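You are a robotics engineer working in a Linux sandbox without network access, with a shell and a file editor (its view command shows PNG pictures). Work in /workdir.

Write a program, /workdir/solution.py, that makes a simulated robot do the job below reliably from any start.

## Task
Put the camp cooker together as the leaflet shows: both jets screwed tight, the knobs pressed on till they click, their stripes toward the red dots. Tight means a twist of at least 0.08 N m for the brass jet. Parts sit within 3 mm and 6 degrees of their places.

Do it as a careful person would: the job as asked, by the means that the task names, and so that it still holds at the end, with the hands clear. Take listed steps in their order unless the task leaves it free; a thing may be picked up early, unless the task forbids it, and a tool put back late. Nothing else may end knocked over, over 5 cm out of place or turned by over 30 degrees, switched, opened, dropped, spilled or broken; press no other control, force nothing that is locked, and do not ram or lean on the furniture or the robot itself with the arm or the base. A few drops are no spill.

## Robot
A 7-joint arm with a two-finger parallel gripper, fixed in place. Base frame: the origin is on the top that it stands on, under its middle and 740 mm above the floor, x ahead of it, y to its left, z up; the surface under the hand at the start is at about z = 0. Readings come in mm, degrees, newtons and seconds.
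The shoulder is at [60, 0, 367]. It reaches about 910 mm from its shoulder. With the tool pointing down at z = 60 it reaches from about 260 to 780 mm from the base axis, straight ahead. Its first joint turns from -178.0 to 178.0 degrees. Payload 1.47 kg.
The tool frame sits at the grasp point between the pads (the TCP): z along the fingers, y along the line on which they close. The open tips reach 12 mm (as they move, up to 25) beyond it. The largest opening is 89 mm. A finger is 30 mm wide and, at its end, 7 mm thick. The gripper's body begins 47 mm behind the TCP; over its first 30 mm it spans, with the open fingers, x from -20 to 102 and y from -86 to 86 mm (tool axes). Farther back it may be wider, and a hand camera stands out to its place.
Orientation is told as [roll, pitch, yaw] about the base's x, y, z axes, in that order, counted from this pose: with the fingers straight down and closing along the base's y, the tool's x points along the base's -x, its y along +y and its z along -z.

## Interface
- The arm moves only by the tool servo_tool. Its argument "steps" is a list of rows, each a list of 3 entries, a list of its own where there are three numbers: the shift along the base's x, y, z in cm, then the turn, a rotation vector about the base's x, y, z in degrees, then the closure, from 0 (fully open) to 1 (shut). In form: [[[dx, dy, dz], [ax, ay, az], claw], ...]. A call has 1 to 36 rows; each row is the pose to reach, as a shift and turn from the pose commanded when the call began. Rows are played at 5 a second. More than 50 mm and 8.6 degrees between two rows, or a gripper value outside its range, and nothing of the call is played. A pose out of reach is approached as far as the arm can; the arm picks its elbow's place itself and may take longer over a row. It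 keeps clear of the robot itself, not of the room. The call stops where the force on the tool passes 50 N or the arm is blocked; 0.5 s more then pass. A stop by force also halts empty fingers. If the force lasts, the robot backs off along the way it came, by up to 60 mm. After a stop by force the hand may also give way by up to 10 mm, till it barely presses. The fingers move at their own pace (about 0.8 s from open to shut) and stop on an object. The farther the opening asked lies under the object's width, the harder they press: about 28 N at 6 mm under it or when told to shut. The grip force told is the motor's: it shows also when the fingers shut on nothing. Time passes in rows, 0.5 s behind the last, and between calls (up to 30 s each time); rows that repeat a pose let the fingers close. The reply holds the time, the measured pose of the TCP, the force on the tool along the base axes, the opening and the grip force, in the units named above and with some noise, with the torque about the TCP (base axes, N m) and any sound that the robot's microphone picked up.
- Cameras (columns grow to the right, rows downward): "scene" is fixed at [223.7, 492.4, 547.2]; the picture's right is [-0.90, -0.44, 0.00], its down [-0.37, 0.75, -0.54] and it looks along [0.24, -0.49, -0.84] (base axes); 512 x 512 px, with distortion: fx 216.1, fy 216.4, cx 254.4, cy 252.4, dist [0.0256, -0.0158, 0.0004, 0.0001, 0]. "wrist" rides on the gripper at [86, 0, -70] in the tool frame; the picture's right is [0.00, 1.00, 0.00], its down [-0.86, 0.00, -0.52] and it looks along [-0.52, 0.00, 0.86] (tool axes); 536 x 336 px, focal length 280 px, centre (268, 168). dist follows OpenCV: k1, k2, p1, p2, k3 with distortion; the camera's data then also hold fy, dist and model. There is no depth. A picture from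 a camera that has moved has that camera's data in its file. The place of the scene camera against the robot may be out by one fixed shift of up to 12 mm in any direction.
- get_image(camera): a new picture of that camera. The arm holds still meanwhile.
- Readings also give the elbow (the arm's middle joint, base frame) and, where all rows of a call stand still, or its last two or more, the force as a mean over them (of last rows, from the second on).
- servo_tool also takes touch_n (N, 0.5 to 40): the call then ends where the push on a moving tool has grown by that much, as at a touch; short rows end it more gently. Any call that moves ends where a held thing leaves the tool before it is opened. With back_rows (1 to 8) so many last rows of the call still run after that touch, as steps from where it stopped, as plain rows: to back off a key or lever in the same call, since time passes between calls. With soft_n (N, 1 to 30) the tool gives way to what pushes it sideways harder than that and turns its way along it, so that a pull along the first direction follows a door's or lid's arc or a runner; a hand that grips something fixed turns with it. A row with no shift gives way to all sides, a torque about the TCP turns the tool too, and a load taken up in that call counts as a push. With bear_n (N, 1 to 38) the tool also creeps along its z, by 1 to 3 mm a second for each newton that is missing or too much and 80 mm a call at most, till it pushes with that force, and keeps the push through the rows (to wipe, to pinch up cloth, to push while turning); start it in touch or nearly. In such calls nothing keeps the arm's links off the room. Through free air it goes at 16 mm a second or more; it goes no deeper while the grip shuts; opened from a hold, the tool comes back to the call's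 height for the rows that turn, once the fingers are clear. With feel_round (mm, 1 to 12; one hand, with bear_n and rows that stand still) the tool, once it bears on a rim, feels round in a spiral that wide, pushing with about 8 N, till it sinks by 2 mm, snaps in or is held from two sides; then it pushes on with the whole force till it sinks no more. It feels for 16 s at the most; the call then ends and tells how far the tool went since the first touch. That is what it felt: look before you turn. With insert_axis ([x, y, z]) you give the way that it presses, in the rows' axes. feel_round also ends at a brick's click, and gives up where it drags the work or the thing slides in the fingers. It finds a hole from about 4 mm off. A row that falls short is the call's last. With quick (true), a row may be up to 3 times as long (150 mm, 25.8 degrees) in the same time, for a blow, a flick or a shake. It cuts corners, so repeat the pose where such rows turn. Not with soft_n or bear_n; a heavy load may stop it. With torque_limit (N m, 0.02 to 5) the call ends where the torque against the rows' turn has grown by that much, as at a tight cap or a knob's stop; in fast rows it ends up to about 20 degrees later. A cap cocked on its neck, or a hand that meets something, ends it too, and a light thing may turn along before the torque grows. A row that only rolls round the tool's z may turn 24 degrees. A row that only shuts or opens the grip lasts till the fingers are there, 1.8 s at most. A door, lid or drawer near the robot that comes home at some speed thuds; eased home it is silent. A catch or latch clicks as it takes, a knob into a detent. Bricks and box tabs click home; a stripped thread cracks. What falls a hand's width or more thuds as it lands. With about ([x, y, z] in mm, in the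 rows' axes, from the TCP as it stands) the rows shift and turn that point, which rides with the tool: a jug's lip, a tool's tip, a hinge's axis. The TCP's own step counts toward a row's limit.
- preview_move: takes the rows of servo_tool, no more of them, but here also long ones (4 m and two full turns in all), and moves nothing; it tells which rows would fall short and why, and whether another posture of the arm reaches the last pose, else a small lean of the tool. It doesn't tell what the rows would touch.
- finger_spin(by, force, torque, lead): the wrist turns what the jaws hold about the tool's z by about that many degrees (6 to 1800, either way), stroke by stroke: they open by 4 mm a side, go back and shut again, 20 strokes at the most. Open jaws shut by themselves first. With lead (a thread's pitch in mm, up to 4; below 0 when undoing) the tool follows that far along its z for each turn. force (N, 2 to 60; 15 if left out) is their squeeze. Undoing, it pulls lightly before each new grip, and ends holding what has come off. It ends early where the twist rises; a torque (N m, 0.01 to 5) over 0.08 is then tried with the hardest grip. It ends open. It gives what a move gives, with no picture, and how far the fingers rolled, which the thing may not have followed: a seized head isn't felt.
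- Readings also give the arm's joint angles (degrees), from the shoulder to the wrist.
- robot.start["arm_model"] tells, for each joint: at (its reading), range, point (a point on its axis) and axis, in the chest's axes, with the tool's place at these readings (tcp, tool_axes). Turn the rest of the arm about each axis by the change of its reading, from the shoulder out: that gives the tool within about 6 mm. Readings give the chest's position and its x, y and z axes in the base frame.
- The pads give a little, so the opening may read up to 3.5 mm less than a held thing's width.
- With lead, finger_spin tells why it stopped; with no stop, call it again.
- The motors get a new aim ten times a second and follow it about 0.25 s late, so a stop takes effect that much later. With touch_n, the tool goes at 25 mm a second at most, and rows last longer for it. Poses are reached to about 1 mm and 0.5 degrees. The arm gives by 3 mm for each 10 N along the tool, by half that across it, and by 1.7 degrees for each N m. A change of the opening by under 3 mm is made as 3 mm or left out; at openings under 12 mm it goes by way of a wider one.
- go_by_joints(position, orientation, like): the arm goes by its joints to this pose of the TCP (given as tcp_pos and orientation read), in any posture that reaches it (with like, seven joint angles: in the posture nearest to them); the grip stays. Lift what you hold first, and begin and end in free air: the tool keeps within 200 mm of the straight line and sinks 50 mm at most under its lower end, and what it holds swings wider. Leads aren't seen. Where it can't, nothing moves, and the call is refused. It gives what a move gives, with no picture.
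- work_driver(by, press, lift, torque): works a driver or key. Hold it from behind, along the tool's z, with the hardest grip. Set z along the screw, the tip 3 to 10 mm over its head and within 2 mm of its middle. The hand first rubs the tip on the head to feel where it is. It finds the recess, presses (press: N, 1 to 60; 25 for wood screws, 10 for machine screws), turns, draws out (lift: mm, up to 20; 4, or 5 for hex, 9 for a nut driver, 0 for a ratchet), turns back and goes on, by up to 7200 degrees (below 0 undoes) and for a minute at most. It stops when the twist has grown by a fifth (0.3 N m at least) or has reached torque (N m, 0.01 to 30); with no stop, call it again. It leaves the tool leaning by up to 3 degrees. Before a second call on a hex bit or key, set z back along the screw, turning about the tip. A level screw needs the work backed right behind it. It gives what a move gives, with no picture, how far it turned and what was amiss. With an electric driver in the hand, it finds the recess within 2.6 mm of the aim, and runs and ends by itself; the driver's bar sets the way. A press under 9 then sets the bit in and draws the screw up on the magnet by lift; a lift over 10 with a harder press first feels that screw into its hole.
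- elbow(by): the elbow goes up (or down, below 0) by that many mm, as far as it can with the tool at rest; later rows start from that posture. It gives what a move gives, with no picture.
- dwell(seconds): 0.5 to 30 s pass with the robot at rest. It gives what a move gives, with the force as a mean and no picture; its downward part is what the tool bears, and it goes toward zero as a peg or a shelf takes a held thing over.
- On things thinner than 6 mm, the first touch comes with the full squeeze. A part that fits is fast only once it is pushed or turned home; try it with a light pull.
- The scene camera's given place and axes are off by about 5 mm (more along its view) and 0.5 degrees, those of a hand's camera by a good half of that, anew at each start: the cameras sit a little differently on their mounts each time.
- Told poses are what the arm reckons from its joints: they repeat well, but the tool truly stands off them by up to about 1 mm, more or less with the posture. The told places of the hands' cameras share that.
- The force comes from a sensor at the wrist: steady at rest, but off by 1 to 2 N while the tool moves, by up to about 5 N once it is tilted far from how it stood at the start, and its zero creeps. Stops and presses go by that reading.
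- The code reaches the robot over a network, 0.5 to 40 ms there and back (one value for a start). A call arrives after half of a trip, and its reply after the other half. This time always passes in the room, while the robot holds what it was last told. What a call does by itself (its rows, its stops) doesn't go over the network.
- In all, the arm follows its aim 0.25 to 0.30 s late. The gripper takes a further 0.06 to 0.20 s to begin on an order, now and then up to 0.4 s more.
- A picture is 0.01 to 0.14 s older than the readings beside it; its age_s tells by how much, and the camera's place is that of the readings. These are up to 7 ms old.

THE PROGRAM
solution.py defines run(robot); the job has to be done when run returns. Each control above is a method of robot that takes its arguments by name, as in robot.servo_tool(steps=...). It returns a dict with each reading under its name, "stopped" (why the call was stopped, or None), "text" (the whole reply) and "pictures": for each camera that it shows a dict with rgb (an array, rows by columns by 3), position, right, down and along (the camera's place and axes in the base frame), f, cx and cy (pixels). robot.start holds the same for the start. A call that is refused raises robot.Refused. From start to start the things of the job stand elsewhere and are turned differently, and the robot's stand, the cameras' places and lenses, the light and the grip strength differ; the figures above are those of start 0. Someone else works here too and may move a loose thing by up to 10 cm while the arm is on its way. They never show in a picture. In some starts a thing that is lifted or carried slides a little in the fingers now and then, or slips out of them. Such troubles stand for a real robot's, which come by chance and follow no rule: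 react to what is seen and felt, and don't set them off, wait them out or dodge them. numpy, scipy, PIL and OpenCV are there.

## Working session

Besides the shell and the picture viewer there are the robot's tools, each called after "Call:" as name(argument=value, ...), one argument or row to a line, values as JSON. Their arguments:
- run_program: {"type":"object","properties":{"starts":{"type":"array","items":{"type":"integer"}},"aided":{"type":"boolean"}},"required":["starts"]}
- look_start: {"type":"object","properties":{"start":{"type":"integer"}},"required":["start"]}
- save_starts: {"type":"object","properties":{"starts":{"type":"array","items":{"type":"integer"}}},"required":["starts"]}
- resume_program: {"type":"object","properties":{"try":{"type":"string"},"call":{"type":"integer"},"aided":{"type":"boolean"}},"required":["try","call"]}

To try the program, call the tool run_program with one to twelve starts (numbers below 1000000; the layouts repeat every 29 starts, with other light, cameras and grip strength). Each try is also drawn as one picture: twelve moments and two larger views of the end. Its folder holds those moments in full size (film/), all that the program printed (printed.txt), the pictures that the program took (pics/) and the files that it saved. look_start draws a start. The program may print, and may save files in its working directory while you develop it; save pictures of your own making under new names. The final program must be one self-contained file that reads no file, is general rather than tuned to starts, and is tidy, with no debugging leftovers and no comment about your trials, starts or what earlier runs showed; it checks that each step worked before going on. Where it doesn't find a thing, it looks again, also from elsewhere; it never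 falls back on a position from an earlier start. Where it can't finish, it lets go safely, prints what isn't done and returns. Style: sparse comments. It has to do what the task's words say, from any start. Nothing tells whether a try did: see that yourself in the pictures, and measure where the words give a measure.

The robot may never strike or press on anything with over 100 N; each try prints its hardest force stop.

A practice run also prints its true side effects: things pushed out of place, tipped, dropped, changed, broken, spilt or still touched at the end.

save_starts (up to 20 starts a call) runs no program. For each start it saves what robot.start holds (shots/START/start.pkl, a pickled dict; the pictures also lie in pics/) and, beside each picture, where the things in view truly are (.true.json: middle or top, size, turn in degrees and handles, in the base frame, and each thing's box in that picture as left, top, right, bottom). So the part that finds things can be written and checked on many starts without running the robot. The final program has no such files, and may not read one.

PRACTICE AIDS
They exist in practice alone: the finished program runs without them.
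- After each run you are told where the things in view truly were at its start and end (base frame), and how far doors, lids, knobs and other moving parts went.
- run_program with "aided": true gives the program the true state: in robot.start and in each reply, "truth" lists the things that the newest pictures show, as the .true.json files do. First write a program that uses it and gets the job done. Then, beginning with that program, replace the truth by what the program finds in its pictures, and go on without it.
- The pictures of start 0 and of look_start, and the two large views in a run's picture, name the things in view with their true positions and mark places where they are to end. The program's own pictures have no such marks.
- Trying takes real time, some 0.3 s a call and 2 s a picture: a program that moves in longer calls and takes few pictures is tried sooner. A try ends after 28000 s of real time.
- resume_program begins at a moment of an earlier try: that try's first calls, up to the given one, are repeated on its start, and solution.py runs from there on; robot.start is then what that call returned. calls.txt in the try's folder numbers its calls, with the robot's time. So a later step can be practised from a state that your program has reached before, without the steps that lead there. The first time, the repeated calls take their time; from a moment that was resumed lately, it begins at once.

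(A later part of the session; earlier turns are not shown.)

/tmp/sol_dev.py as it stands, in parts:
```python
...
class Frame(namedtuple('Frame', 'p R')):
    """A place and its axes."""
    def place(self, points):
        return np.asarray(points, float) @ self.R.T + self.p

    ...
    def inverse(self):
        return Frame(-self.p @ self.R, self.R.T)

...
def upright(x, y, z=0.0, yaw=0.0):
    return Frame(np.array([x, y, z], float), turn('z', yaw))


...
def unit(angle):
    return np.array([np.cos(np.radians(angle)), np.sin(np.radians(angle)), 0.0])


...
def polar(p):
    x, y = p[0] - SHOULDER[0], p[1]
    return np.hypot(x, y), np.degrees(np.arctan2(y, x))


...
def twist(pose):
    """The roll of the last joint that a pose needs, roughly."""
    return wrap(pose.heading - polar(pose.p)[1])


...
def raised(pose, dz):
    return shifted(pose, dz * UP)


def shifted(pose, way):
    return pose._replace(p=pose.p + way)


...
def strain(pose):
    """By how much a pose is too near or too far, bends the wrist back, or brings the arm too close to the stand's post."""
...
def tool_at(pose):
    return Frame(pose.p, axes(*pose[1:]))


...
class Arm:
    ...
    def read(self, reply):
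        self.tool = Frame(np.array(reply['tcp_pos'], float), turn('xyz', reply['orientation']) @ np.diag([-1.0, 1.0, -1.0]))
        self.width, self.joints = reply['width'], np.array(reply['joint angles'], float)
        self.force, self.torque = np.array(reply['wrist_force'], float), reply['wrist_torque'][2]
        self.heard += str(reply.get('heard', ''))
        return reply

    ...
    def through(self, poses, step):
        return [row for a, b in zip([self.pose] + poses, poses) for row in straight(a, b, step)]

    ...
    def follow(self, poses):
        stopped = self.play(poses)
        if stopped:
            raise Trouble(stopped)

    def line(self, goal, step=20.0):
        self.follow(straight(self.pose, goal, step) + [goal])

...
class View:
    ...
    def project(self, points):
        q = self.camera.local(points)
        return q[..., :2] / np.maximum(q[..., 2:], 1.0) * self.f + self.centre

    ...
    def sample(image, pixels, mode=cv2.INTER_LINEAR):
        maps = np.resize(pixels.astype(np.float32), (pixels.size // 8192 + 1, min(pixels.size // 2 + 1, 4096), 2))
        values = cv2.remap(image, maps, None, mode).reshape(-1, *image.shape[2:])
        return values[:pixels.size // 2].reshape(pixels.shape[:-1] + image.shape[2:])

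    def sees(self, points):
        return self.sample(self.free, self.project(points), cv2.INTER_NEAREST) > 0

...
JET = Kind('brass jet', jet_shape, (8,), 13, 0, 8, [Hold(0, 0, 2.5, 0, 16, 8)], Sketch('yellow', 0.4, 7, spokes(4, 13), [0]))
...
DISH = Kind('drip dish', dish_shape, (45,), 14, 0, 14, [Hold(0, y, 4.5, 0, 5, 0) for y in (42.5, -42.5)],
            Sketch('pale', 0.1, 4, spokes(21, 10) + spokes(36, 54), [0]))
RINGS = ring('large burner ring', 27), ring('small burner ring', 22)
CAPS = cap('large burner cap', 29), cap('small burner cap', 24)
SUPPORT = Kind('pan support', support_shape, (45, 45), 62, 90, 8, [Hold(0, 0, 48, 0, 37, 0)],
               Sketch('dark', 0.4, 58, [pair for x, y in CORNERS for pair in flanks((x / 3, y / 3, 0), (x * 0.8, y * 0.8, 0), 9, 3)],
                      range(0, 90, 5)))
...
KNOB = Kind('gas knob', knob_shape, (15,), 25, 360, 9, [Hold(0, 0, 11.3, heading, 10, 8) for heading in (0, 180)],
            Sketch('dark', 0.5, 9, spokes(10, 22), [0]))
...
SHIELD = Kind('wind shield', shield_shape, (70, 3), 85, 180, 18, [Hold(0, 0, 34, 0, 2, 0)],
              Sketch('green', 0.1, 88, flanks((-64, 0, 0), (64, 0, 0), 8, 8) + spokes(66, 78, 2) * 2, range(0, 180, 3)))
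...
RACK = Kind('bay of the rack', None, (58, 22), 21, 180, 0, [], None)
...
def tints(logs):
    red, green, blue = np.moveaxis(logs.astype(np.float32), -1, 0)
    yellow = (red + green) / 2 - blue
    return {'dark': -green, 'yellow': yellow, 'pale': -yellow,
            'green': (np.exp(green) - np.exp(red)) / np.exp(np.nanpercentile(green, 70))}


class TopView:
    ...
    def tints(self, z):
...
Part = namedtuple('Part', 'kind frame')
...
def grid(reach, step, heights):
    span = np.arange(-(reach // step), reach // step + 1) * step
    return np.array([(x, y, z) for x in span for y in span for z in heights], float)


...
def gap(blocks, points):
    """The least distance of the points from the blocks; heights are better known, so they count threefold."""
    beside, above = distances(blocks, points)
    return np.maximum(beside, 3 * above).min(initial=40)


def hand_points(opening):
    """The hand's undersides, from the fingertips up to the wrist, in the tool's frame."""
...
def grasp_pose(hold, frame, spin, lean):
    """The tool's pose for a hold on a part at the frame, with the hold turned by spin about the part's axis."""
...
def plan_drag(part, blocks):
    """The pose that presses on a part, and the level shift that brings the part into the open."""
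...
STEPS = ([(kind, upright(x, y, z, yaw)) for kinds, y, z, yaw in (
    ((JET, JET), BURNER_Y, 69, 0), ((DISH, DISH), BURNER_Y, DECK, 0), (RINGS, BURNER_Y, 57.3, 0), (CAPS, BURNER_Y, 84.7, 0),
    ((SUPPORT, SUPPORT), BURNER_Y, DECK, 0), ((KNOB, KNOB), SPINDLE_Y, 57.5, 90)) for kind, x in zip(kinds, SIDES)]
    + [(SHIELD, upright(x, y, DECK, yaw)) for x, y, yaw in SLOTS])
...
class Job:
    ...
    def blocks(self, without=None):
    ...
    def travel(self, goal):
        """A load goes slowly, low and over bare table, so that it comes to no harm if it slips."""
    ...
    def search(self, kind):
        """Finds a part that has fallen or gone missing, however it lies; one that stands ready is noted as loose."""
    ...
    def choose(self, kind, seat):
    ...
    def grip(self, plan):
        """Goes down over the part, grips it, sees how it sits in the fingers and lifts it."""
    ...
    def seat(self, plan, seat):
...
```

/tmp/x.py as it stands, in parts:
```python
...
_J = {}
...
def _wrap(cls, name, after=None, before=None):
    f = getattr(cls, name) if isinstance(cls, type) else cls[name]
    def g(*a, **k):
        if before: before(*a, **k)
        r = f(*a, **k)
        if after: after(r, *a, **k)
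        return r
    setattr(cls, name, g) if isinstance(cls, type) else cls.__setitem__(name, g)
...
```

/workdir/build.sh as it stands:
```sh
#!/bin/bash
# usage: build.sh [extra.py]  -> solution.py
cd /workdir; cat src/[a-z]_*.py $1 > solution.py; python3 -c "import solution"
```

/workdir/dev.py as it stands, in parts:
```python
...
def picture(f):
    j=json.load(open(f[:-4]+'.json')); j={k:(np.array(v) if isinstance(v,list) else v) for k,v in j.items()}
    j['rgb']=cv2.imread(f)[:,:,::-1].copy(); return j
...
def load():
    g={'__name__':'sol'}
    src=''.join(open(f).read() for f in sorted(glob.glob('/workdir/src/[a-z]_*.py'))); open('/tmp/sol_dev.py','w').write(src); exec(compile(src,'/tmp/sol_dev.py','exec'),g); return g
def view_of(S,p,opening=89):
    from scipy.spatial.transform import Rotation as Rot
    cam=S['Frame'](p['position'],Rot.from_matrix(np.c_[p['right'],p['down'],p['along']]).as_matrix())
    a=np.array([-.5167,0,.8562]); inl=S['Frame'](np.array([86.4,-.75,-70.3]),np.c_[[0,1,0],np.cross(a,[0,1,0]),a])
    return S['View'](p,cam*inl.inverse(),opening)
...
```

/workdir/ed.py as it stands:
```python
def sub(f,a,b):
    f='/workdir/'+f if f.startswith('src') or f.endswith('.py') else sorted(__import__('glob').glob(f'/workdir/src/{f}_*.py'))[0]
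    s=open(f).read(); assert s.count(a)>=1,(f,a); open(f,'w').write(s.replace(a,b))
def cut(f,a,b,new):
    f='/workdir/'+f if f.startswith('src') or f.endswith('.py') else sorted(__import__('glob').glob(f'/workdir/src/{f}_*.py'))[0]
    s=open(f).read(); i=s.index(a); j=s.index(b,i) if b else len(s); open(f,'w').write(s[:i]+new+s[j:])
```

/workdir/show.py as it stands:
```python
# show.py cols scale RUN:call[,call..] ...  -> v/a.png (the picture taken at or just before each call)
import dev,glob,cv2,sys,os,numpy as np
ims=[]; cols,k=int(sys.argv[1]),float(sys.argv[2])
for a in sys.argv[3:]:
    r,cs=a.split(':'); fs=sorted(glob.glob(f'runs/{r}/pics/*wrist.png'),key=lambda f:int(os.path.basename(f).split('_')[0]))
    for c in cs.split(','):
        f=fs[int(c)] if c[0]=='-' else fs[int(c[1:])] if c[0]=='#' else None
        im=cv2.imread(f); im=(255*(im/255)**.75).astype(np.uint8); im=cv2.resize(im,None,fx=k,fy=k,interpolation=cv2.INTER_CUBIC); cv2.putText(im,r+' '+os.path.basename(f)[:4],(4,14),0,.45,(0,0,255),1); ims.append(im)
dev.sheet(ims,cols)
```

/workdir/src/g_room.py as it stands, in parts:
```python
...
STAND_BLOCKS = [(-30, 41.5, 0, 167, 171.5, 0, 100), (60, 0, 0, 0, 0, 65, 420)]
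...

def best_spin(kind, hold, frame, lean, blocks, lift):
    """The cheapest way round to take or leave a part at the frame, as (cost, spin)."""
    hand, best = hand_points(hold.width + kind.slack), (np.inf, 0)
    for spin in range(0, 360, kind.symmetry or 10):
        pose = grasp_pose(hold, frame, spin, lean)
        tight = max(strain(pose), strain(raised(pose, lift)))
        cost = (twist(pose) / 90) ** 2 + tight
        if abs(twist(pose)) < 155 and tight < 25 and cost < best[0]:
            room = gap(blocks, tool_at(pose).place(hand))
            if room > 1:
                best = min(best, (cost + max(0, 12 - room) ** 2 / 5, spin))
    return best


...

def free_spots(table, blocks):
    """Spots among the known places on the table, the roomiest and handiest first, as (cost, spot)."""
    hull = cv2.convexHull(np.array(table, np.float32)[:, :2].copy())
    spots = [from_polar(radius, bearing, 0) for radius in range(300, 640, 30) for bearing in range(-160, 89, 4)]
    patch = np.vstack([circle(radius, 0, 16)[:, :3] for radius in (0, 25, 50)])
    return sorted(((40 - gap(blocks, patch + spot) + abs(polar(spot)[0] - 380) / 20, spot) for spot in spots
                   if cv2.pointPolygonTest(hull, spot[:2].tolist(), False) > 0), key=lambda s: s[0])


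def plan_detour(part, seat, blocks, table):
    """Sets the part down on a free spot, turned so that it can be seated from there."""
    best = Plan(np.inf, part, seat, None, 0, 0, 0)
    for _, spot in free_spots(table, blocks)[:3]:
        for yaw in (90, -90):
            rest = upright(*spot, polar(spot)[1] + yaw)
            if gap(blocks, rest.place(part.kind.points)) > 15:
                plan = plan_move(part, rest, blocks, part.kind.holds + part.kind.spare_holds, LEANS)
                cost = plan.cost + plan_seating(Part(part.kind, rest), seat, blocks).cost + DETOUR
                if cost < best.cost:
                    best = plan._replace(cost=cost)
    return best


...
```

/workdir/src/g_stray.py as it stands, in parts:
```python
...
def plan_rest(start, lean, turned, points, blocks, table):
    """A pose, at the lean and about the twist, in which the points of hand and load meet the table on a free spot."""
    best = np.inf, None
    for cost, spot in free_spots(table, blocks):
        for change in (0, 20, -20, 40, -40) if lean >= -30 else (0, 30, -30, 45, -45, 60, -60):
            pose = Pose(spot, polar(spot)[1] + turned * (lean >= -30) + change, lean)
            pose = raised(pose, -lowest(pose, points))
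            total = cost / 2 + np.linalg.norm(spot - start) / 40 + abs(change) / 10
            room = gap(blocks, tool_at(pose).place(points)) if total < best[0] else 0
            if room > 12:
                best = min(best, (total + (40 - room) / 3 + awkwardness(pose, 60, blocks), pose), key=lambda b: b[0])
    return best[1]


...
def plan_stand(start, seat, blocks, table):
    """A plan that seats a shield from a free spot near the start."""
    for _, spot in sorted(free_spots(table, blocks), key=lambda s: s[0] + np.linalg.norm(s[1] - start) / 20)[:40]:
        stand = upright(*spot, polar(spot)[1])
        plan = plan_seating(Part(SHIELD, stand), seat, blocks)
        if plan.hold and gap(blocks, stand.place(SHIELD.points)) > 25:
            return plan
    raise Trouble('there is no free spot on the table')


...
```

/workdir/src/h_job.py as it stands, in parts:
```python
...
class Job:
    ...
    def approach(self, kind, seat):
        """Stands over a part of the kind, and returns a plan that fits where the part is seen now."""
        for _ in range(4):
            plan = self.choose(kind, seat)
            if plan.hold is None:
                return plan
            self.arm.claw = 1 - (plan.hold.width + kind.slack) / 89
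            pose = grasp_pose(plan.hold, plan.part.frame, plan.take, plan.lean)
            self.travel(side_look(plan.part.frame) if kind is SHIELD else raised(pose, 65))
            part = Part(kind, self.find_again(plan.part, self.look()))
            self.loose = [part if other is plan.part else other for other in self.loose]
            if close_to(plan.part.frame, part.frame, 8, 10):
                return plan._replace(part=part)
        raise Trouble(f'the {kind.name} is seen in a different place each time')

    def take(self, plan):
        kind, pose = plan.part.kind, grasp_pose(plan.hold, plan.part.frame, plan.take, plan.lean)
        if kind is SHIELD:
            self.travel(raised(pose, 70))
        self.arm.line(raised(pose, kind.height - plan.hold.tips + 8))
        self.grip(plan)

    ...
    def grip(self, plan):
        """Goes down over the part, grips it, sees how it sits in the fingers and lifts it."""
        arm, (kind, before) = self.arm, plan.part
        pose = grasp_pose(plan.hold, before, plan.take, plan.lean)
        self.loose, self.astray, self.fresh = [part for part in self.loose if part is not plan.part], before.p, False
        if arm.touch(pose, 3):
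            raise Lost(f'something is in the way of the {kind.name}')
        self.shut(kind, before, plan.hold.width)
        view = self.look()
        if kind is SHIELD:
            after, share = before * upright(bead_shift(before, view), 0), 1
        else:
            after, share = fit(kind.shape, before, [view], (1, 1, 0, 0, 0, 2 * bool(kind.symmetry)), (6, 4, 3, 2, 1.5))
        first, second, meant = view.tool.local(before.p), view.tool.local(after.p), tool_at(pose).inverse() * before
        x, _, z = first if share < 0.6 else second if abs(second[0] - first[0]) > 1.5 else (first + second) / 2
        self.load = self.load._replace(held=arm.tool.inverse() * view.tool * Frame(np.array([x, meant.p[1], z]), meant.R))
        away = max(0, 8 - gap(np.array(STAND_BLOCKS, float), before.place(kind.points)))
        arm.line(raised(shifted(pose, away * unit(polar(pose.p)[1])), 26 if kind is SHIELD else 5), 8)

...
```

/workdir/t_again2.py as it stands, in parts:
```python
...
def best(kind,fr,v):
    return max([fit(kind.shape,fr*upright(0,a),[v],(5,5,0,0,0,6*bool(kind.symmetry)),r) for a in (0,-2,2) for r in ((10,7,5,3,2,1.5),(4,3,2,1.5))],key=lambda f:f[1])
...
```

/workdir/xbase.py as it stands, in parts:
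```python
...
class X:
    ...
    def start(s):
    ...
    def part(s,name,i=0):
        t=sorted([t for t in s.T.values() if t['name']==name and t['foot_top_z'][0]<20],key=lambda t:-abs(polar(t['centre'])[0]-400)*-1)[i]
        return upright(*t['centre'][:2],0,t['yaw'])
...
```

View /workdir/runs/099_start139/film.png

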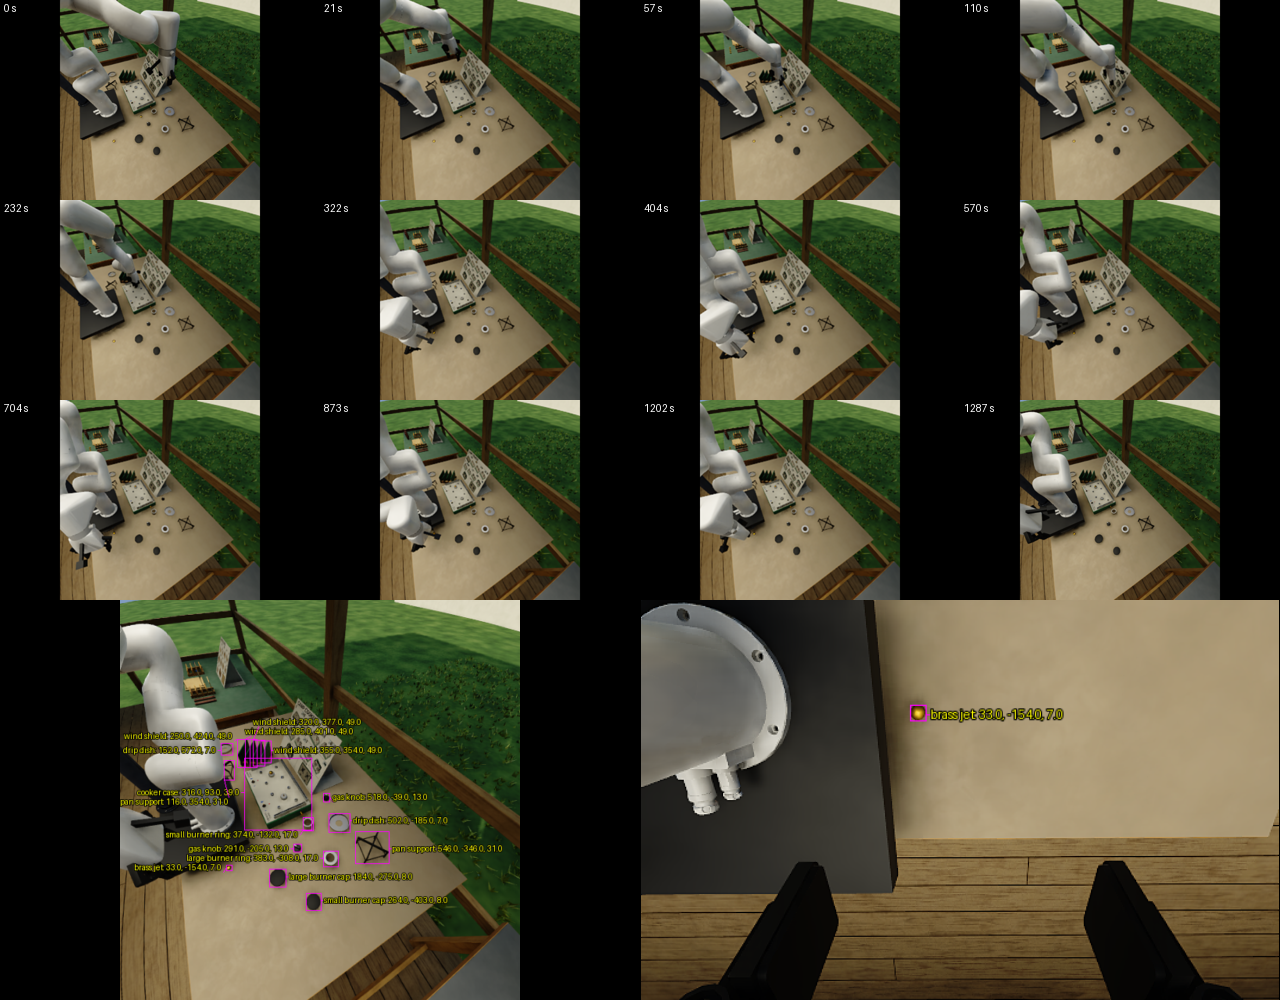

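```bash
cd /workdir && cat > t_near.py <<'E'
import dev,glob,json,os,numpy as np,cv2
S=dev.load(); globals().update(S)
K={k.name:k for k in (JET,DISH,*RINGS,*CAPS,SUPPORT,KNOB,SHIELD)}
def F(f): return f and Frame(np.array(f[0]),np.array(f[1]))
def job_of(d):
    j=Job.__new__(Job); j.case,j.leaflet=F(d['case']),F(d['leaflet']); j.loose=[Part(K[n],F(f)) for n,f in d['loose']]; j.waiting=[]
    j.table=[np.array(p) for p in d['table']]; j.rack=[Part(RACK,F(f)) for f in d['rack']]; j.done,j.todo=list(STEPS[:d['done']]),list(STEPS[d['done']:]); return j
E
./py <<'E'
from t_near import *
fs=sorted(glob.glob('runs/099_start139/pics/*wrist.png'),key=lambda f:int(os.path.basename(f).split('_')[0]))
out=[]
for f in fs:
    n=int(os.path.basename(f).split('_')[0])
    if n<97: continue
    v=dev.view_of(S,dev.picture(f)); P=np.array([30,-180,7.])+grid(60,1,[0]); P=P[P[:,1]<-135]
    y=v.sample(cv2.GaussianBlur(tints(np.log(v.rgb+8))['yellow'],(0,0),3),v.project(P))*v.sees(P)
    out.append('%d:%d,%d'%(n,*P[y.argmax()][:2]))
print(' '.join(out[:45]))
d=[d for d in json.load(open('runs/098_start52/snap.json')).values() if d['done']==1][-1]
j=job_of(d); j.loose=[p for p in j.loose if p.kind is not JET]; part=Part(JET,upright(33,-154)); j.loose.append(part)
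p=j.choose(JET,j.case*STEPS[1][1]); print(p.cost,p.lean)
pose,way=plan_drag(part,j.blocks(part)); print(pose,twist(pose),strain(pose),way)
for lean in range(-45,46,5):
    r=[]
    for tw in range(-180,180,30):
        q=grasp_pose(JET.holds[0],upright(33,-154,0,-100),tw,lean); r.append('%3d/%3d'%(strain(q),gap(j.blocks(part),tool_at(q).place(hand_points(34)))))
    print(lean,' '.join(r))
E
```

```text
117:22,-206 132:35,-144 137:32,-150 142:32,-151 149:32,-147 152:32,-147 157:32,-149 161:35,-148 169:35,-145 172:35,-145 180:32,-150 184:35,-147 192:32,-147 209:36,-146 215:32,-152 219:32,-153 226:33,-149 229:33,-149 234:32,-151 238:35,-149 245:35,-146 249:36,-146 254:32,-151 258:35,-150 265:32,-149 283:36,-147 288:32,-151 292:33,-154 300:33,-150 302:31,-144 307:32,-152 311:35,-149 318:36,-147 322:35,-147 327:32,-152 331:35,-150 338:33,-149 356:35,-148 361:33,-152 365:32,-154 372:33,-151 374:31,-146 380:32,-153 384:35,-150 391:35,-148
45.63888490456924 27
Pose(p=array([  33.  , -163.87,   35.16]), heading=np.float64(270.0), lean=24, roll=0.0) 9.356438264501776 0.0 [ -0. -60.   0.]
-45   0/  0   0/ -3   0/ -7   0/-31  41/-65 118/-92 118/-76 118/-78  41/-90   0/-65   0/-27   0/ -6
-40   0/  0   0/ -4   0/ -9   0/-31  55/-61 131/-89  96/-72 131/-75  55/-88   0/-64   0/-25   0/ -7
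-35   0/ -1   0/ -4   0/-13   1/-34  67/-62 141/-85  94/-67 141/-70  67/-84   1/-63   0/-28   0/ -8
-30   0/ -2   0/ -5   0/-17  16/-33  76/-59 142/-70 110/-62 142/-65  77/-70  17/-62   0/-29   0/ -9
-25   0/ -2   0/ -5   0/-21  31/-34  83/-52 136/-52 128/-57 136/-52  83/-52  31/-52   0/-31   0/-14
-20   0/ -3   0/ -6   8/-25  43/-35  86/-43 126/-56 144/-41 126/-56  86/-43  43/-40   8/-33   0/-19
-15   1/ -3   8/ -8  26/-29  53/-36  85/-41 112/-44 124/-25 112/-44  85/-40  53/-39  26/-35   8/-23
-10  23/ -3  28/-11  41/-31  60/-36  81/-40  98/-34 105/-13  98/-30  81/-38  60/-38  41/-36  28/-26
-5  44/-14  47/-14  54/-33  64/-37  74/-39  82/-32  85/-10  82/-19  74/-37  64/-38  54/-37  47/-28
0  65/-28  65/-28  65/-35  65/-37  65/-38  65/-30  65/ -7  65/-16  65/-35  65/-37  65/-38  65/-30
5  85/-52  82/-52  74/-52  64/-38  54/-37  47/-28  44/ -5  47/-14  54/-33  64/-37  74/-39  82/-49
10 105/-78  98/-78  81/-56  60/-38  41/-36  28/-26  23/ -1  28/-11  41/-31  60/-36  81/-40  98/-53
15 124/-89 112/-86  85/-58  53/-39  26/-35   8/-23   1/ -3   8/ -8  26/-29  53/-36  85/-41 112/-53
20 144/-93 126/-90  86/-61  43/-40   8/-33   0/-19   0/ -3   0/ -6   8/-25  43/-35  86/-43 126/-56
25 128/-95 136/-93  83/-63  31/-52   0/-31   0/-14   0/ -2   0/ -5   0/-21  31/-34  83/-52 136/-53
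30 110/-95 142/-96  77/-70  17/-62   0/-29   0/ -9   0/ -2   0/ -5   0/-17  16/-33  76/-59 142/-70
35  94/-95 141/-97  67/-84   1/-63   0/-28   0/ -8   0/ -1   0/ -4   0/-13   1/-34  67/-62 141/-85
40  96/-95 131/-98  55/-88   0/-64   0/-25   0/ -7   0/  0   0/ -4   0/ -9   0/-31  55/-61 131/-89
45 118/-95 118/-98  41/-90   0/-65   0/-27   0/ -6   0/  0   0/ -3   0/ -7   0/-31  41/-65 118/-92
```

```bash
cd /workdir && ./py <<'E'
from ed import *
sub('src/g_room.py','''def best_spin(kind, hold, frame, lean, blocks, lift):''','''def reaching_gap(blocks, pose, hand):
    """The gap round a hand whose fingertips may reach under the stand's plate, which is the first block."""
    points, way = tool_at(pose).place(hand), tool_at(pose).R[:, 2]
    drawn_back = points + np.outer(np.maximum(36 - points[:, 2], 0) / way[2], way)
    return min(gap(blocks[1:], points), gap(blocks[:1], drawn_back))


def outside(pose, points):
    """The pose, shifted outward till the points that ride with the tool can rise past the stand's plate."""
    while gap(np.array(STAND_BLOCKS[:1]), tool_at(pose).place(points)) < 6:
        pose = shifted(pose, 2 * unit(polar(pose.p)[1]))
    return pose


def best_spin(kind, hold, frame, lean, blocks, lift):''')
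sub('src/g_room.py',"room = gap(blocks, tool_at(pose).place(hand))\n","room = reaching_gap(blocks, pose, hand)\n")
sub('h','''            pose = grasp_pose(plan.hold, plan.part.frame, plan.take, plan.lean)
            self.travel(side_look''','''            pose = outside(grasp_pose(plan.hold, plan.part.frame, plan.take, plan.lean), hand_points(plan.hold.width + kind.slack))
            self.travel(side_look''')
sub('h','''        self.arm.line(raised(pose, kind.height - plan.hold.tips + 8))
        self.grip(plan)''','''        way = [raised(q, kind.height - plan.hold.tips + 8) for q in (outside(pose, hand_points(self.arm.width)), pose, pose)]
        self.arm.follow(self.arm.through(way, 20))
        self.grip(plan)''')
sub('h','''        self.load = self.load._replace(held=arm.tool.inverse() * view.tool * Frame(np.array([x, meant.p[1], z]), meant.R))
        away = max(0, 8 - gap(np.array(STAND_BLOCKS, float), before.place(kind.points)))
        arm.line(raised(shifted(pose, away * unit(polar(pose.p)[1])), 26 if kind is SHIELD else 5), 8)''','''        held = arm.tool.inverse() * view.tool * Frame(np.array([x, meant.p[1], z]), meant.R)
        clear = outside(pose, np.vstack([hand_points(arm.width), held.place(kind.points)]))
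        self.load = self.load._replace(held=held, source=clear)
        arm.line(raised(clear, 26 if kind is SHIELD else 5), 8)''')
E
cat > /tmp/near.py <<'E'
from t_near import *
import sys
d=[d for d in json.load(open('runs/098_start52/snap.json')).values() if d['done']==1][-1]
for kind,step in ((JET,1),(KNOB,10),(CAPS[0],6),(RINGS[1],5),(DISH,2),(SUPPORT,8)):
    r=[]
    for x,y in [(33,-y) for y in (175,165,155,145,135,125)]+[(120,-150),(150,-140),(165,-110),(155,-100),(60,240),(60,225),(160,225)]:
        j=job_of(d); j.loose=[p for p in j.loose if p.kind is not kind and np.linalg.norm(p.frame.p[:2]-[x,y])>140]; part=Part(kind,upright(x,y,0,20)); j.loose.append(part)
        p=j.choose(kind,j.case*STEPS[step][1]); r.append('%d,%d:'%(x,y)+('%.0f/%d'%(p.cost,p.lean) if p.hold else '-'))
    print(kind.name,' '.join(r),flush=True)
E
time PYTHONPATH=/workdir python3 /tmp/near.py
```

```text
Traceback (most recent call last):
  File "/tmp/near.py", line 1, in <module>
    from t_near import *
  File "/workdir/t_near.py", line 1, in <module>
    import dev,glob,json,os,numpy as np,cv2
  File "/workdir/dev.py", line 1, in <module>
    import json,glob,os,cv2,numpy as np,sys
ModuleNotFoundError: No module named 'cv2'

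real	0m0.049s
user	0m0.041s
sys	0m0.006s
```

```bash
cd /workdir && cp /tmp/near.py t_near2.py && time python3 t_near2.py
```

```text
brass jet 33,-175:13/12 33,-165:14/15 33,-155:17/18 33,-145:41/30 33,-135:- 33,-125:- 120,-150:27/24 150,-140:18/21 165,-110:18/21 155,-100:34/-30 60,240:11/0 60,225:- 160,225:8/0
gas knob 33,-175:12/12 33,-165:14/15 33,-155:30/27 33,-145:- 33,-135:- 33,-125:- 120,-150:47/30 150,-140:18/21 165,-110:20/21 155,-100:- 60,240:26/24 60,225:- 160,225:5/9
large burner cap 33,-175:5/12 33,-165:7/15 33,-155:8/15 33,-145:29/30 33,-135:- 33,-125:- 120,-150:10/18 150,-140:10/18 165,-110:9/18 155,-100:21/24 60,240:4/9 60,225:- 160,225:5/6
small burner ring 33,-175:5/12 33,-165:5/12 33,-155:7/15 33,-145:31/18 33,-135:- 33,-125:- 120,-150:7/15 150,-140:7/15 165,-110:8/18 155,-100:25/24 60,240:2/6 60,225:- 160,225:3/6
drip dish 33,-175:5/3 33,-165:7/9 33,-155:8/12 33,-145:12/18 33,-135:22/27 33,-125:- 120,-150:9/12 150,-140:10/15 165,-110:8/12 155,-100:11/18 60,240:4/0 60,225:14/21 160,225:6/0
pan support 33,-175:5/12 33,-165:9/15 33,-155:- 33,-145:- 33,-135:- 33,-125:- 120,-150:21/15 150,-140:15/12 165,-110:33/24 155,-100:- 60,240:38/27 60,225:- 160,225:0/0
real	4m52.465s
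user	4m51.628s
sys	0m0.108s
```

```bash
cd /workdir; cat > /tmp/y.py <<'E'
_J['lines']=14
def _skip(r, job, robot):
    job.done, job.todo = list(STEPS[:1]), list(STEPS[1:3])
    job.arm.claw = 1 - 34 / 89; job.arm.line(shifted(job.arm.pose, np.array([0, -40, 40.])))
_wrap(Job, '__init__', _skip)
E
cat dbg.py /tmp/y.py > /tmp/x.py; ./build.sh /tmp/x.py
```

```text
(no output)
```

Call:
resume_program(
  try="099_start139",
  call=103,
  aided=true,
)

```text
start 139: the program ran to its end; ended at 947 s after 396 calls; force stops 7, the hardest at 76 N; side effects: none; picture: runs/100_start139/film.png
truly, at the start (base frame, mm): cooker case middle [317.0, 93.0, 39.0], turned -89.0 degrees; drip dish middle [152.0, 572.0, 7.0], turned -15.0 degrees; large burner ring middle [383.0, -308.0, 17.0], turned 139.0 degrees; large burner cap middle [184.0, -275.0, 8.0], turned 80.0 degrees; pan support middle [116.0, 354.0, 31.0], turned 163.0 degrees; drip dish middle [502.0, -185.0, 7.0], turned 151.0 degrees; small burner ring middle [374.0, -132.0, 17.0], turned 1.0 degrees; small burner cap middle [264.0, -403.0, 8.0], turned 89.0 degrees; pan support middle [546.0, -346.0, 31.0], turned -12.0 degrees; wind shield middle [250.0, 424.0, 49.0], turned -124.0 degrees; wind shield middle [285.0, 401.0, 49.0], turned -124.0 degrees; wind shield middle [320.0, 377.0, 49.0], turned -124.0 degrees; wind shield middle [355.0, 354.0, 49.0], turned -124.0 degrees; brass jet middle [21.0, -204.0, 7.0], turned -170.0 degrees; gas knob middle [291.0, -205.0, 13.0], turned 35.0 degrees; brass jet middle [261.0, -115.0, 7.0], turned -165.0 degrees
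truly, at the end (base frame, mm): cooker case middle [316.0, 93.0, 39.0], turned -89.0 degrees; large burner ring middle [383.0, -308.0, 17.0], turned 139.0 degrees; large burner cap middle [184.0, -275.0, 8.0], turned 80.0 degrees; pan support middle [76.0, 357.0, 31.0], turned -172.0 degrees; drip dish middle [502.0, -185.0, 7.0], turned 151.0 degrees; small burner ring middle [374.0, -132.0, 17.0], turned 1.0 degrees; small burner cap middle [264.0, -403.0, 8.0], turned 89.0 degrees; pan support middle [546.0, -346.0, 31.0], turned -12.0 degrees; wind shield middle [127.0, 527.0, 49.0], turned -150.0 degrees; wind shield middle [150.0, 492.0, 49.0], turned -150.0 degrees; wind shield middle [171.0, 454.0, 49.0], turned -150.0 degrees; wind shield middle [189.0, 418.0, 49.0], turned -150.0 degrees; brass jet middle [205.0, 355.0, 7.0], turned -132.0 degrees; gas knob middle [291.0, -205.0, 13.0], turned 35.0 degrees; brass jet middle [326.0, 180.0, 76.0], turned -39.0 degrees; gas knob middle [518.0, -39.0, 13.0], turned -13.0 degrees
topped in row 13: the force on the tool passed its limit at 70 N (the readings are from after the stop); the commanded pose is now the measured one
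Trying again: stopped in row 4: the force on the tool passed its limit at 72 N (the readings are from after the stop); the commanded pose is now the measured one
Trying again: stopped in row 3: the force on the tool passed its limit at 76 N (the readings are from after the stop); the commanded pose is now the measured one
Trying again: stopped in row 3: the force on the tool passed its limit at 50 N (the readings are from after the stop); the commanded pose is now the measured one
Trying again: something is in the way of the brass jet
Trying again: something is in the way of the brass jet
Trying again: something is in the way of the brass jet
Trying again: something is in the way of the brass jet
Trying again: the brass jet does not go onto its seat
Trying again: something is in the way of the fallen brass jet
Not done: brass jet, drip dish 
[51 #14 337s] SURVEY 2 of 2 [319.   99.9   0. ] -88.5 [ 1.2 -1.1 -0.3 -0.4 -0.2  0.2  0.  -0.1 -0.1] [456. 226
[51 #14 337s] BRASS JET [  32.  -144.6] cost 42 lean 30 detour r149 b-100 t10 r392 b68 t0
[79 #16 396s] STOP FORCE  1, the hardest at 70 N servo_tool stopped in row 13: the force on the tool passed it
[79 #16 396s] TROUBLE stopped in row 13: the force on the tool passed its limit at 70 N (the readings are from
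[119 #20 465s] SEEK brass jet 1.97 [  29.4 -159.7    7.4] tilt 1 [(array([  30., -159.,    7.]), 0)]
[119 #20 465s] BRASS JET [  29.5 -159.5] cost 14 lean 15 detour r159 b-101 t11 r387 b68 t0
[154 #24 528s] STOP FORCE  2, the hardest at 72 N servo_tool stopped in row 4: the force on the tool passed it
[154 #24 528s] TROUBLE stopped in row 4: the force on the tool passed its limit at 72 N (the readings are from
[158 #25 533s] STOP FORCE  3, the hardest at 76 N servo_tool stopped in row 3: the force on the tool passed it
[158 #25 533s] TROUBLE stopped in row 3: the force on the tool passed its limit at 76 N (the readings are from
[162 #26 538s] STOP FORCE  4, the hardest at 76 N servo_tool stopped in row 3: the force on the tool passed it
[162 #26 538s] TROUBLE stopped in row 3: the force on the tool passed its limit at 50 N (the readings are from
[169 #27 545s] TROUBLE something is in the way of the brass jet
[202 #37 580s] SURVEY 2 of 2 [319.   99.9   0. ] -88.5 [ 1.2 -1.1 -0.3 -0.4 -0.2  0.2  0.  -0.1 -0.1] [454. 22
END 947.3 todo ['brass jet', 'drip dish']
```

```bash
cd /workdir && grep -n "FORCE\|again\|width\|grip\|touch" runs/100_start139/log.txt | cut -c1-40,100-260 | head -30; head -12 runs/100_start139/log.txt | cut -c1-250
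```

```text
3:[62 #15 363s]     again [0.5 0.2 0. ] 
4:[67 #16 368s]     grip [-0.1  0.1  0.1
5:[68 #16 370s]     width 15.6
6:[79 #16 396s] STOP FORCE  1, the hardeool passed its limit at 70 N (the [322.5, 333.9, 115.5] [45.9, 33.2, 7.7, 107.9, -6.4, 68.9, 4.5] [-0.1, -0.4, -1.4]
9:[92 #16 427s]     touch [ 0.1 -0.5  2.
12:[127 #21 483s]     again [0.3 0.3 0. 
13:[132 #22 488s]     grip [-0.4  0.1  0
14:[133 #22 490s]     width 15.2
15:[147 #22 520s]     touch [-0.  -0.1 4
17:[151 #23 524s]     again [17. 15. -0.
19:[153 #24 526s]     again [ 0.2 -0.1 -
20:[154 #24 528s] STOP FORCE  2, the hartool passed its limit at 72 N (the  [187.0, 358.9, 71.8] [56.2, 18.2, 11.6, 148.5, -7.1, 11.8, 3.1] [0.6, -0.7, 0.0]
24:[157 #25 532s]     again [ 0.  0. -0.
25:[158 #25 533s] STOP FORCE  3, the hartool passed its limit at 76 N (the  [185.3, 353.3, 72.0] [58.2, 17.9, 10.0, 147.6, -13.6, 15.4, 11.4] [0.3, -0.2, 0.1]
29:[161 #26 536s]     again [-0.1  0.1  
30:[162 #26 538s] STOP FORCE  4, the hartool passed its limit at 50 N (the  [186.3, 355.1, 71.3] [57.0, 18.3, 10.9, 147.3, -13.2, 15.2, 10.2] [0.1, -0.1, -0.1]
34:[167 #27 543s]     again [0.1 0.  0. 
35:[169 #27 545s]     touch [-0.2  2.7 2
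39:[204 #38 594s]     again [ 0.2 -0.6  
40:[206 #38 596s]     touch [ 0.1  0.8 2
44:[241 #49 645s]     again [ 0.5 -0.6  
45:[243 #49 647s]     touch [ 0.8  0.3 2
49:[278 #60 696s]     again [ 0.2 -0.5  
50:[280 #60 699s]     touch [-0.1  1.  1
54:[315 #71 749s]     again [ 0.5 -0.7  
55:[320 #72 755s]     grip [-1.3 -0.3 -0
56:[321 #72 756s]     width 15.6
61:[331 #73 782s] STOP FORCE  5, the hartool passed its limit at 50 N (the  [331.7, 20.2, 104.6] [17.0, -3.5, -13.6, 168.3, -2.6, 15.7, 4.5] [0.0, 0.0, -0.5]
63:[334 #73 795s] STOP FORCE  6, the hartool passed its limit at 67 N (the  [319.7, 24.3, 96.1] [16.9, -2.8, -12.5, 170.8, -3.4, 12.0, 6.1] [0.3, 0.1, 0.1]
65:[340 #73 830s] STOP FORCE  7, the hartool passed its limit at 50 N (the  [319.4, 15.6, 96.5] [15.3, -3.0, -12.7, 170.6, -2.4, 12.9, 3.9] [0.3, 0.4, 0.5]
[51 #14 337s] SURVEY 2 of 2 [319.   99.9   0. ] -88.5 [ 1.2 -1.1 -0.3 -0.4 -0.2  0.2  0.  -0.1 -0.1] [456. 226.   0.]
[51 #14 337s] BRASS JET [  32.  -144.6] cost 42 lean 30 detour r149 b-100 t10 r392 b68 t0
[62 #15 363s]     again [0.5 0.2 0. ] -0.0
[67 #16 368s]     grip [-0.1  0.1  0.1] [ 0.  0. -0.] 0.18
[68 #16 370s]     width 15.6
[79 #16 396s] STOP FORCE  1, the hardest at 70 N servo_tool stopped in row 13: the force on the tool passed its limit at 70 N (the [322.5, 333.9, 115.5] [45.9, 33.2, 7.7, 107.9, -6.4, 68.9, 4.5] [-0.1, -0.4, -1.4]
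[79 #16 396s] STOP servo_tool stopped in row 13: the force on the tool passed its limit at 70 N (the readings are from after the stop); the commanded pose is now the measured one [322.5, 333.9, 115.5] [-0.1, -0.4, -1.4] [45.9, 33.2, 7.7, 107.9, -6.4,
[79 #16 396s] TROUBLE stopped in row 13: the force on the tool passed its limit at 70 N (the readings are from after the stop); the commanded pose is now the measured one
[92 #16 427s]     touch [ 0.1 -0.5  2. ] [0.3 0.3 0.3] w 15.2
[119 #20 465s] SEEK brass jet 1.97 [  29.4 -159.7    7.4] tilt 1 [(array([  30., -159.,    7.]), 0)]
[119 #20 465s] BRASS JET [  29.5 -159.5] cost 14 lean 15 detour r159 b-101 t11 r387 b68 t0
[127 #21 483s]     again [0.3 0.3 0. ] 0.0
```

```bash
cd /workdir && sed -n 52,75p runs/100_start139/log.txt | cut -c1-330
```

```text
[313 #70 734s] SURVEY 2 of 2 [319.   99.9   0. ] -88.5 [ 1.2 -1.1 -0.3 -0.4 -0.2  0.2  0.  -0.1 -0.1] [456. 224.   0.]
[313 #70 734s] BRASS JET [184.8 354.5] cost 2 lean 0  r375 b70 t0 r270 b4 t-2
[315 #71 749s]     again [ 0.5 -0.7  0. ] 0.0
[320 #72 755s]     grip [-1.3 -0.3 -0. ] [-0.  0. -0.] 0.45
[321 #72 756s]     width 15.6
[326 #73 765s]     check_load [ 0.  -0.  -0.7] [ 0. -0.  0.] 1.00
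[326 #73 765s]     check_load [ 0.  -0.1 -2.3] [ 0. -0.  0.] 0.41
[326 #73 765s]     check_load [ 0.  -0.3  1.9] [0. 0. 0.] 0.18
[326 #73 765s]     check_case [-0.2 -0.1 -0.3] [ 0. -0.  0.] 0.92
[331 #73 782s] STOP FORCE  5, the hardest at 76 N servo_tool stopped in row 2: the force on the tool passed its limit at 50 N (the  [331.7, 20.2, 104.6] [17.0, -3.5, -13.6, 168.3, -2.6, 15.7, 4.5] [0.0, 0.0, -0.5]
[331 #73 782s] STOP servo_tool stopped in row 2: the force on the tool passed its limit at 50 N (the readings are from after the stop); the commanded pose is now the measured one [331.7, 20.2, 104.6] [0.0, 0.0, -0.5] [17.0, -3.5, -13.6, 168.3, -2.6, 15.7, 4.5] 
[334 #73 795s] STOP FORCE  6, the hardest at 76 N servo_tool stopped in row 2: the force on the tool passed its limit at 67 N (the  [319.7, 24.3, 96.1] [16.9, -2.8, -12.5, 170.8, -3.4, 12.0, 6.1] [0.3, 0.1, 0.1]
[334 #73 795s] STOP servo_tool stopped in row 2: the force on the tool passed its limit at 67 N (the readings are from after the stop); the commanded pose is now the measured one [319.7, 24.3, 96.1] [0.3, 0.1, 0.1] [16.9, -2.8, -12.5, 170.8, -3.4, 12.0, 6.1] 
[340 #73 830s] STOP FORCE  7, the hardest at 76 N servo_tool stopped in row 2: the force on the tool passed its limit at 50 N (the  [319.4, 15.6, 96.5] [15.3, -3.0, -12.7, 170.6, -2.4, 12.9, 3.9] [0.3, 0.4, 0.5]
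[340 #73 830s] STOP servo_tool stopped in row 2: the force on the tool passed its limit at 50 N (the readings are from after the stop); the commanded pose is now the measured one [319.4, 15.6, 96.5] [0.3, 0.4, 0.5] [15.3, -3.0, -12.7, 170.6, -2.4, 12.9, 3.9] 
[341 #73 833s] TROUBLE the brass jet does not go onto its seat
[345 #73 844s]     touch [ 0.7 -0.   3.5] [0.5 0.4 0. ] w 15.6
[370 #77 880s] SEEK brass jet 2.11 [185.5 354.1   6.9] tilt 179 [(array([186., 354.,   7.]), 180)]
[370 #77 880s] REGRIP cost 52 [187.8 354.9  30.3] tw -50 35 -> -50.0 0
[372 #77 892s]     touch [ 1.8  2.7 27.7] [ 0.7  0.5 -0.1] w 30.4
[372 #77 892s] TROUBLE something is in the way of the fallen brass jet
[388 #81 920s] SEEK brass jet 2.04 [185.6 353.9   6.9] tilt 179 [(array([186., 354.,   7.]), 180)]
[388 #81 920s] REGRIP cost 52 [187.9 354.8  30.3] tw -50 35 -> -50.0 0
[388 #81 920s] DRAG
```

```bash
cd /workdir && ls runs/100_start139/pics | grep -c wrist.png; python3 show.py 3 0.9 100_start139:-11,-10,-9,-8,-7,-6
```

```text
81
```

View /workdir/v/a.png

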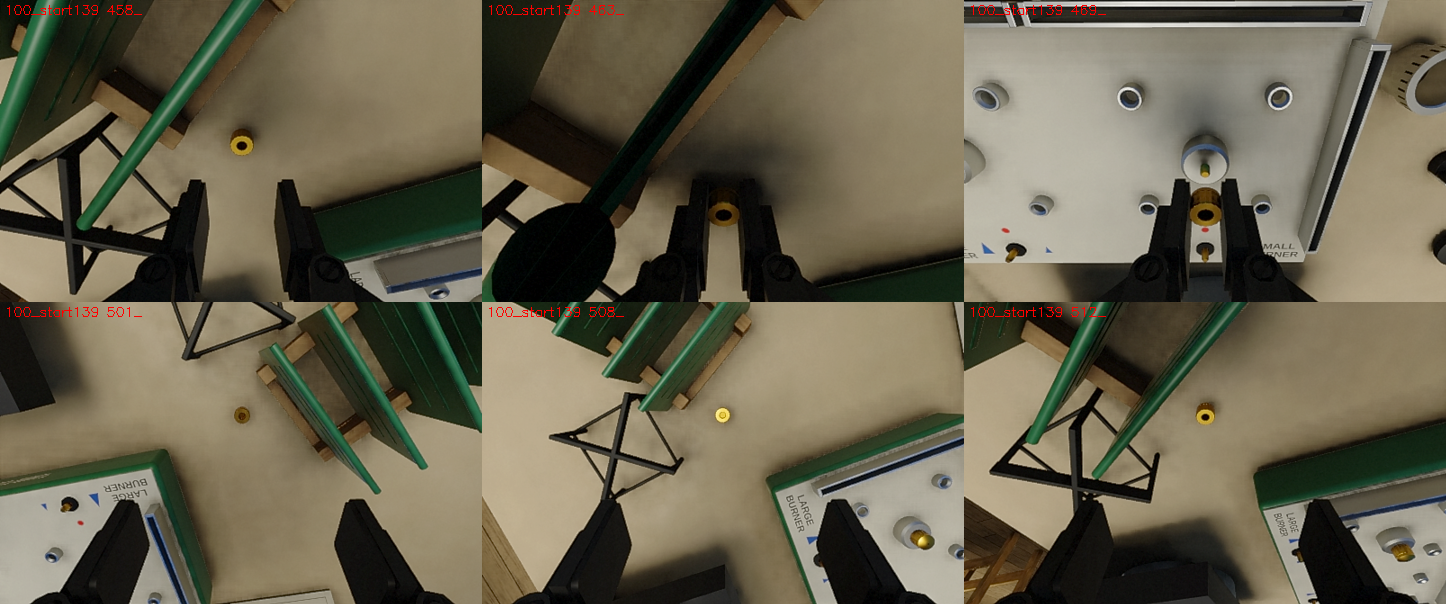

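```bash
cd /workdir && ./py <<'E'
from ed import *
sub('src/g_room.py','''def free_spots(table, blocks):
    """Spots among the known places on the table, the roomiest and handiest first, as (cost, spot)."""''','''def free_spots(table, blocks, start):
    """Spots among the known places on the table, the roomiest, handiest and nearest first, as (cost, spot)."""''')
sub('src/g_room.py','''    return sorted(((40 - gap(blocks, patch + spot) + abs(polar(spot)[0] - 380) / 20, spot) for spot in spots
                   if cv2.pointPolygonTest''','''    return sorted(((40 - gap(blocks, patch + spot) + (abs(polar(spot)[0] - 380) + np.linalg.norm(spot - start)) / 20, spot)
                   for spot in spots if cv2.pointPolygonTest''')
sub('src/g_room.py','''    for _, spot in free_spots(table, blocks)[:3]:
        for yaw in (90, -90):''','''    for count, (_, spot) in enumerate(free_spots(table, blocks, part.frame.p)[:12]):
        if count >= 3 and best.hold:
            break
        for yaw in (90, -90):''')
sub('src/g_stray.py',"for cost, spot in free_spots(table, blocks):","for cost, spot in free_spots(table, blocks, start):")
sub('src/g_stray.py',"total = cost / 2 + np.linalg.norm(spot - start) / 40 + abs(change) / 10","total = cost / 2 + abs(change) / 10")
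sub('src/g_stray.py',"for _, spot in sorted(free_spots(table, blocks), key=lambda s: s[0] + np.linalg.norm(s[1] - start) / 20)[:40]:","for _, spot in free_spots(table, blocks, start)[:40]:")
E
cat > t_det.py <<'E'
from t_near import *
import re,sys,pickle
old={'__name__':'o'}; exec(''.join(open(f).read() for f in sorted(glob.glob('src_bak8/[a-z]_*.py'))),old)
def job_old(d):
    KO={k.name:k for k in (old['JET'],old['DISH'],*old['RINGS'],*old['CAPS'],old['SUPPORT'],old['KNOB'],old['SHIELD'])}
    j=old['Job'].__new__(old['Job']); j.case,j.leaflet=F(d['case']),F(d['leaflet']); j.loose=[Part(KO[n],F(f)) for n,f in d['loose']]; j.waiting=[]
    j.table=[np.array(p) for p in d['table']]; j.rack=[Part(old['RACK'],F(f)) for f in d['rack']]; j.done,j.todo=list(old['STEPS'][:d['done']]),list(old['STEPS'][d['done']:]); return j
out={}
for f in sorted(glob.glob('runs/0[5-9]*/snap.json')):
    for d in list(json.load(open(f)).values())[::-1]:
        if len(d['loose'])==16-d['done'] and d['leaflet']: out[int(re.search(r'start(\d+)',f)[1])%29,d['done']]=d
print(len(out),len({k[0] for k in out}))
for (n,step),d in sorted(out.items())[int(sys.argv[1])::2]:
    r=[]
    for j in (job_old(d),job_of(d)):
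        k,s=j.todo[0]; place=j.case*s; p=j.choose(k,place)
        r.append((p.hold and round(p.cost),p.lean,p.take,p.leave,p.seat is not place and (round(np.linalg.norm(p.seat.p-p.part.frame.p)),round(gap(j.blocks(p.part),p.seat.place(k.points))))))
    if r[0]!=r[1]: print(n,step,*r,flush=True)
E
export OMP_NUM_THREADS=1 OPENBLAS_NUM_THREADS=1; time (timeout 560 python3 t_det.py 0 & timeout 560 python3 t_det.py 1; wait)
```

```text
453 29
1 1 (11, 9, 300, 270, (586, 40)) (11, 9, 300, 270, (121, 40))
3 1 (16, 18, 340, 270, (399, 40)) (16, 18, 340, 270, (306, 40))
3 11 (11, 9, 0, 0, (276, 40)) (11, 9, 0, 0, (156, 40))
4 11 (21, 12, 0, 0, (238, 40)) (21, 12, 0, 0, (188, 40))
453 29
4 10 (11, 9, 0, 0, (256, 40)) (11, 9, 0, 0, (196, 40))
5 11 (16, 0, 0, 0, (355, 40)) (16, 0, 0, 0, (82, 40))
8 1 (14, 9, 290, 270, (459, 40)) (14, 9, 290, 270, (114, 40))
8 11 (16, 0, 0, 0, (327, 40)) (16, 0, 0, 0, (277, 40))
11 11 (15, -3, 0, 0, (386, 40)) (15, -3, 0, 0, (228, 40))
12 11 (29, -15, 0, 0, (242, 40)) (29, -15, 0, 0, (136, 40))
15 11 (23, 0, 0, 0, (176, 40)) (23, 0, 0, 0, (148, 40))
17 1 (15, 15, 340, 270, (525, 40)) (14, 15, 340, 270, (517, 40))
17 11 (17, 18, 0, 0, (247, 40)) (17, 18, 0, 0, (213, 40))
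18 11 (9, 0, 0, 0, (215, 40)) (9, 0, 0, 0, (57, 40))
19 11 (19, 0, 0, 0, (172, 40)) (19, 0, 0, 0, (44, 40))
22 11 (15, 3, 0, 0, (287, 40)) (15, 3, 0, 0, (144, 40))
23 1 (24, -30, 350, 270, (838, 40)) (24, -30, 350, 270, (195, 40))
23 11 (17, 6, 0, 0, (265, 40)) (17, 6, 0, 0, (120, 40))
25 11 (14, 0, 0, 0, (159, 40)) (14, 0, 0, 0, (124, 40))
real	3m50.083s
user	5m55.667s
sys	0m0.288s
```

```bash
cd /workdir; cat > /tmp/y.py <<'E'
_J['lines']=14
def _skip(r, job, robot):
    job.done, job.todo = list(STEPS[:1]), list(STEPS[1:])
    job.arm.claw = 1 - 34 / 89; job.arm.line(shifted(job.arm.pose, np.array([0, -40, 40.])))
_wrap(Job, '__init__', _skip)
E
cat dbg.py verdict.py /tmp/y.py > /tmp/x.py; ./build.sh /tmp/x.py
```

```text
(no output)
```

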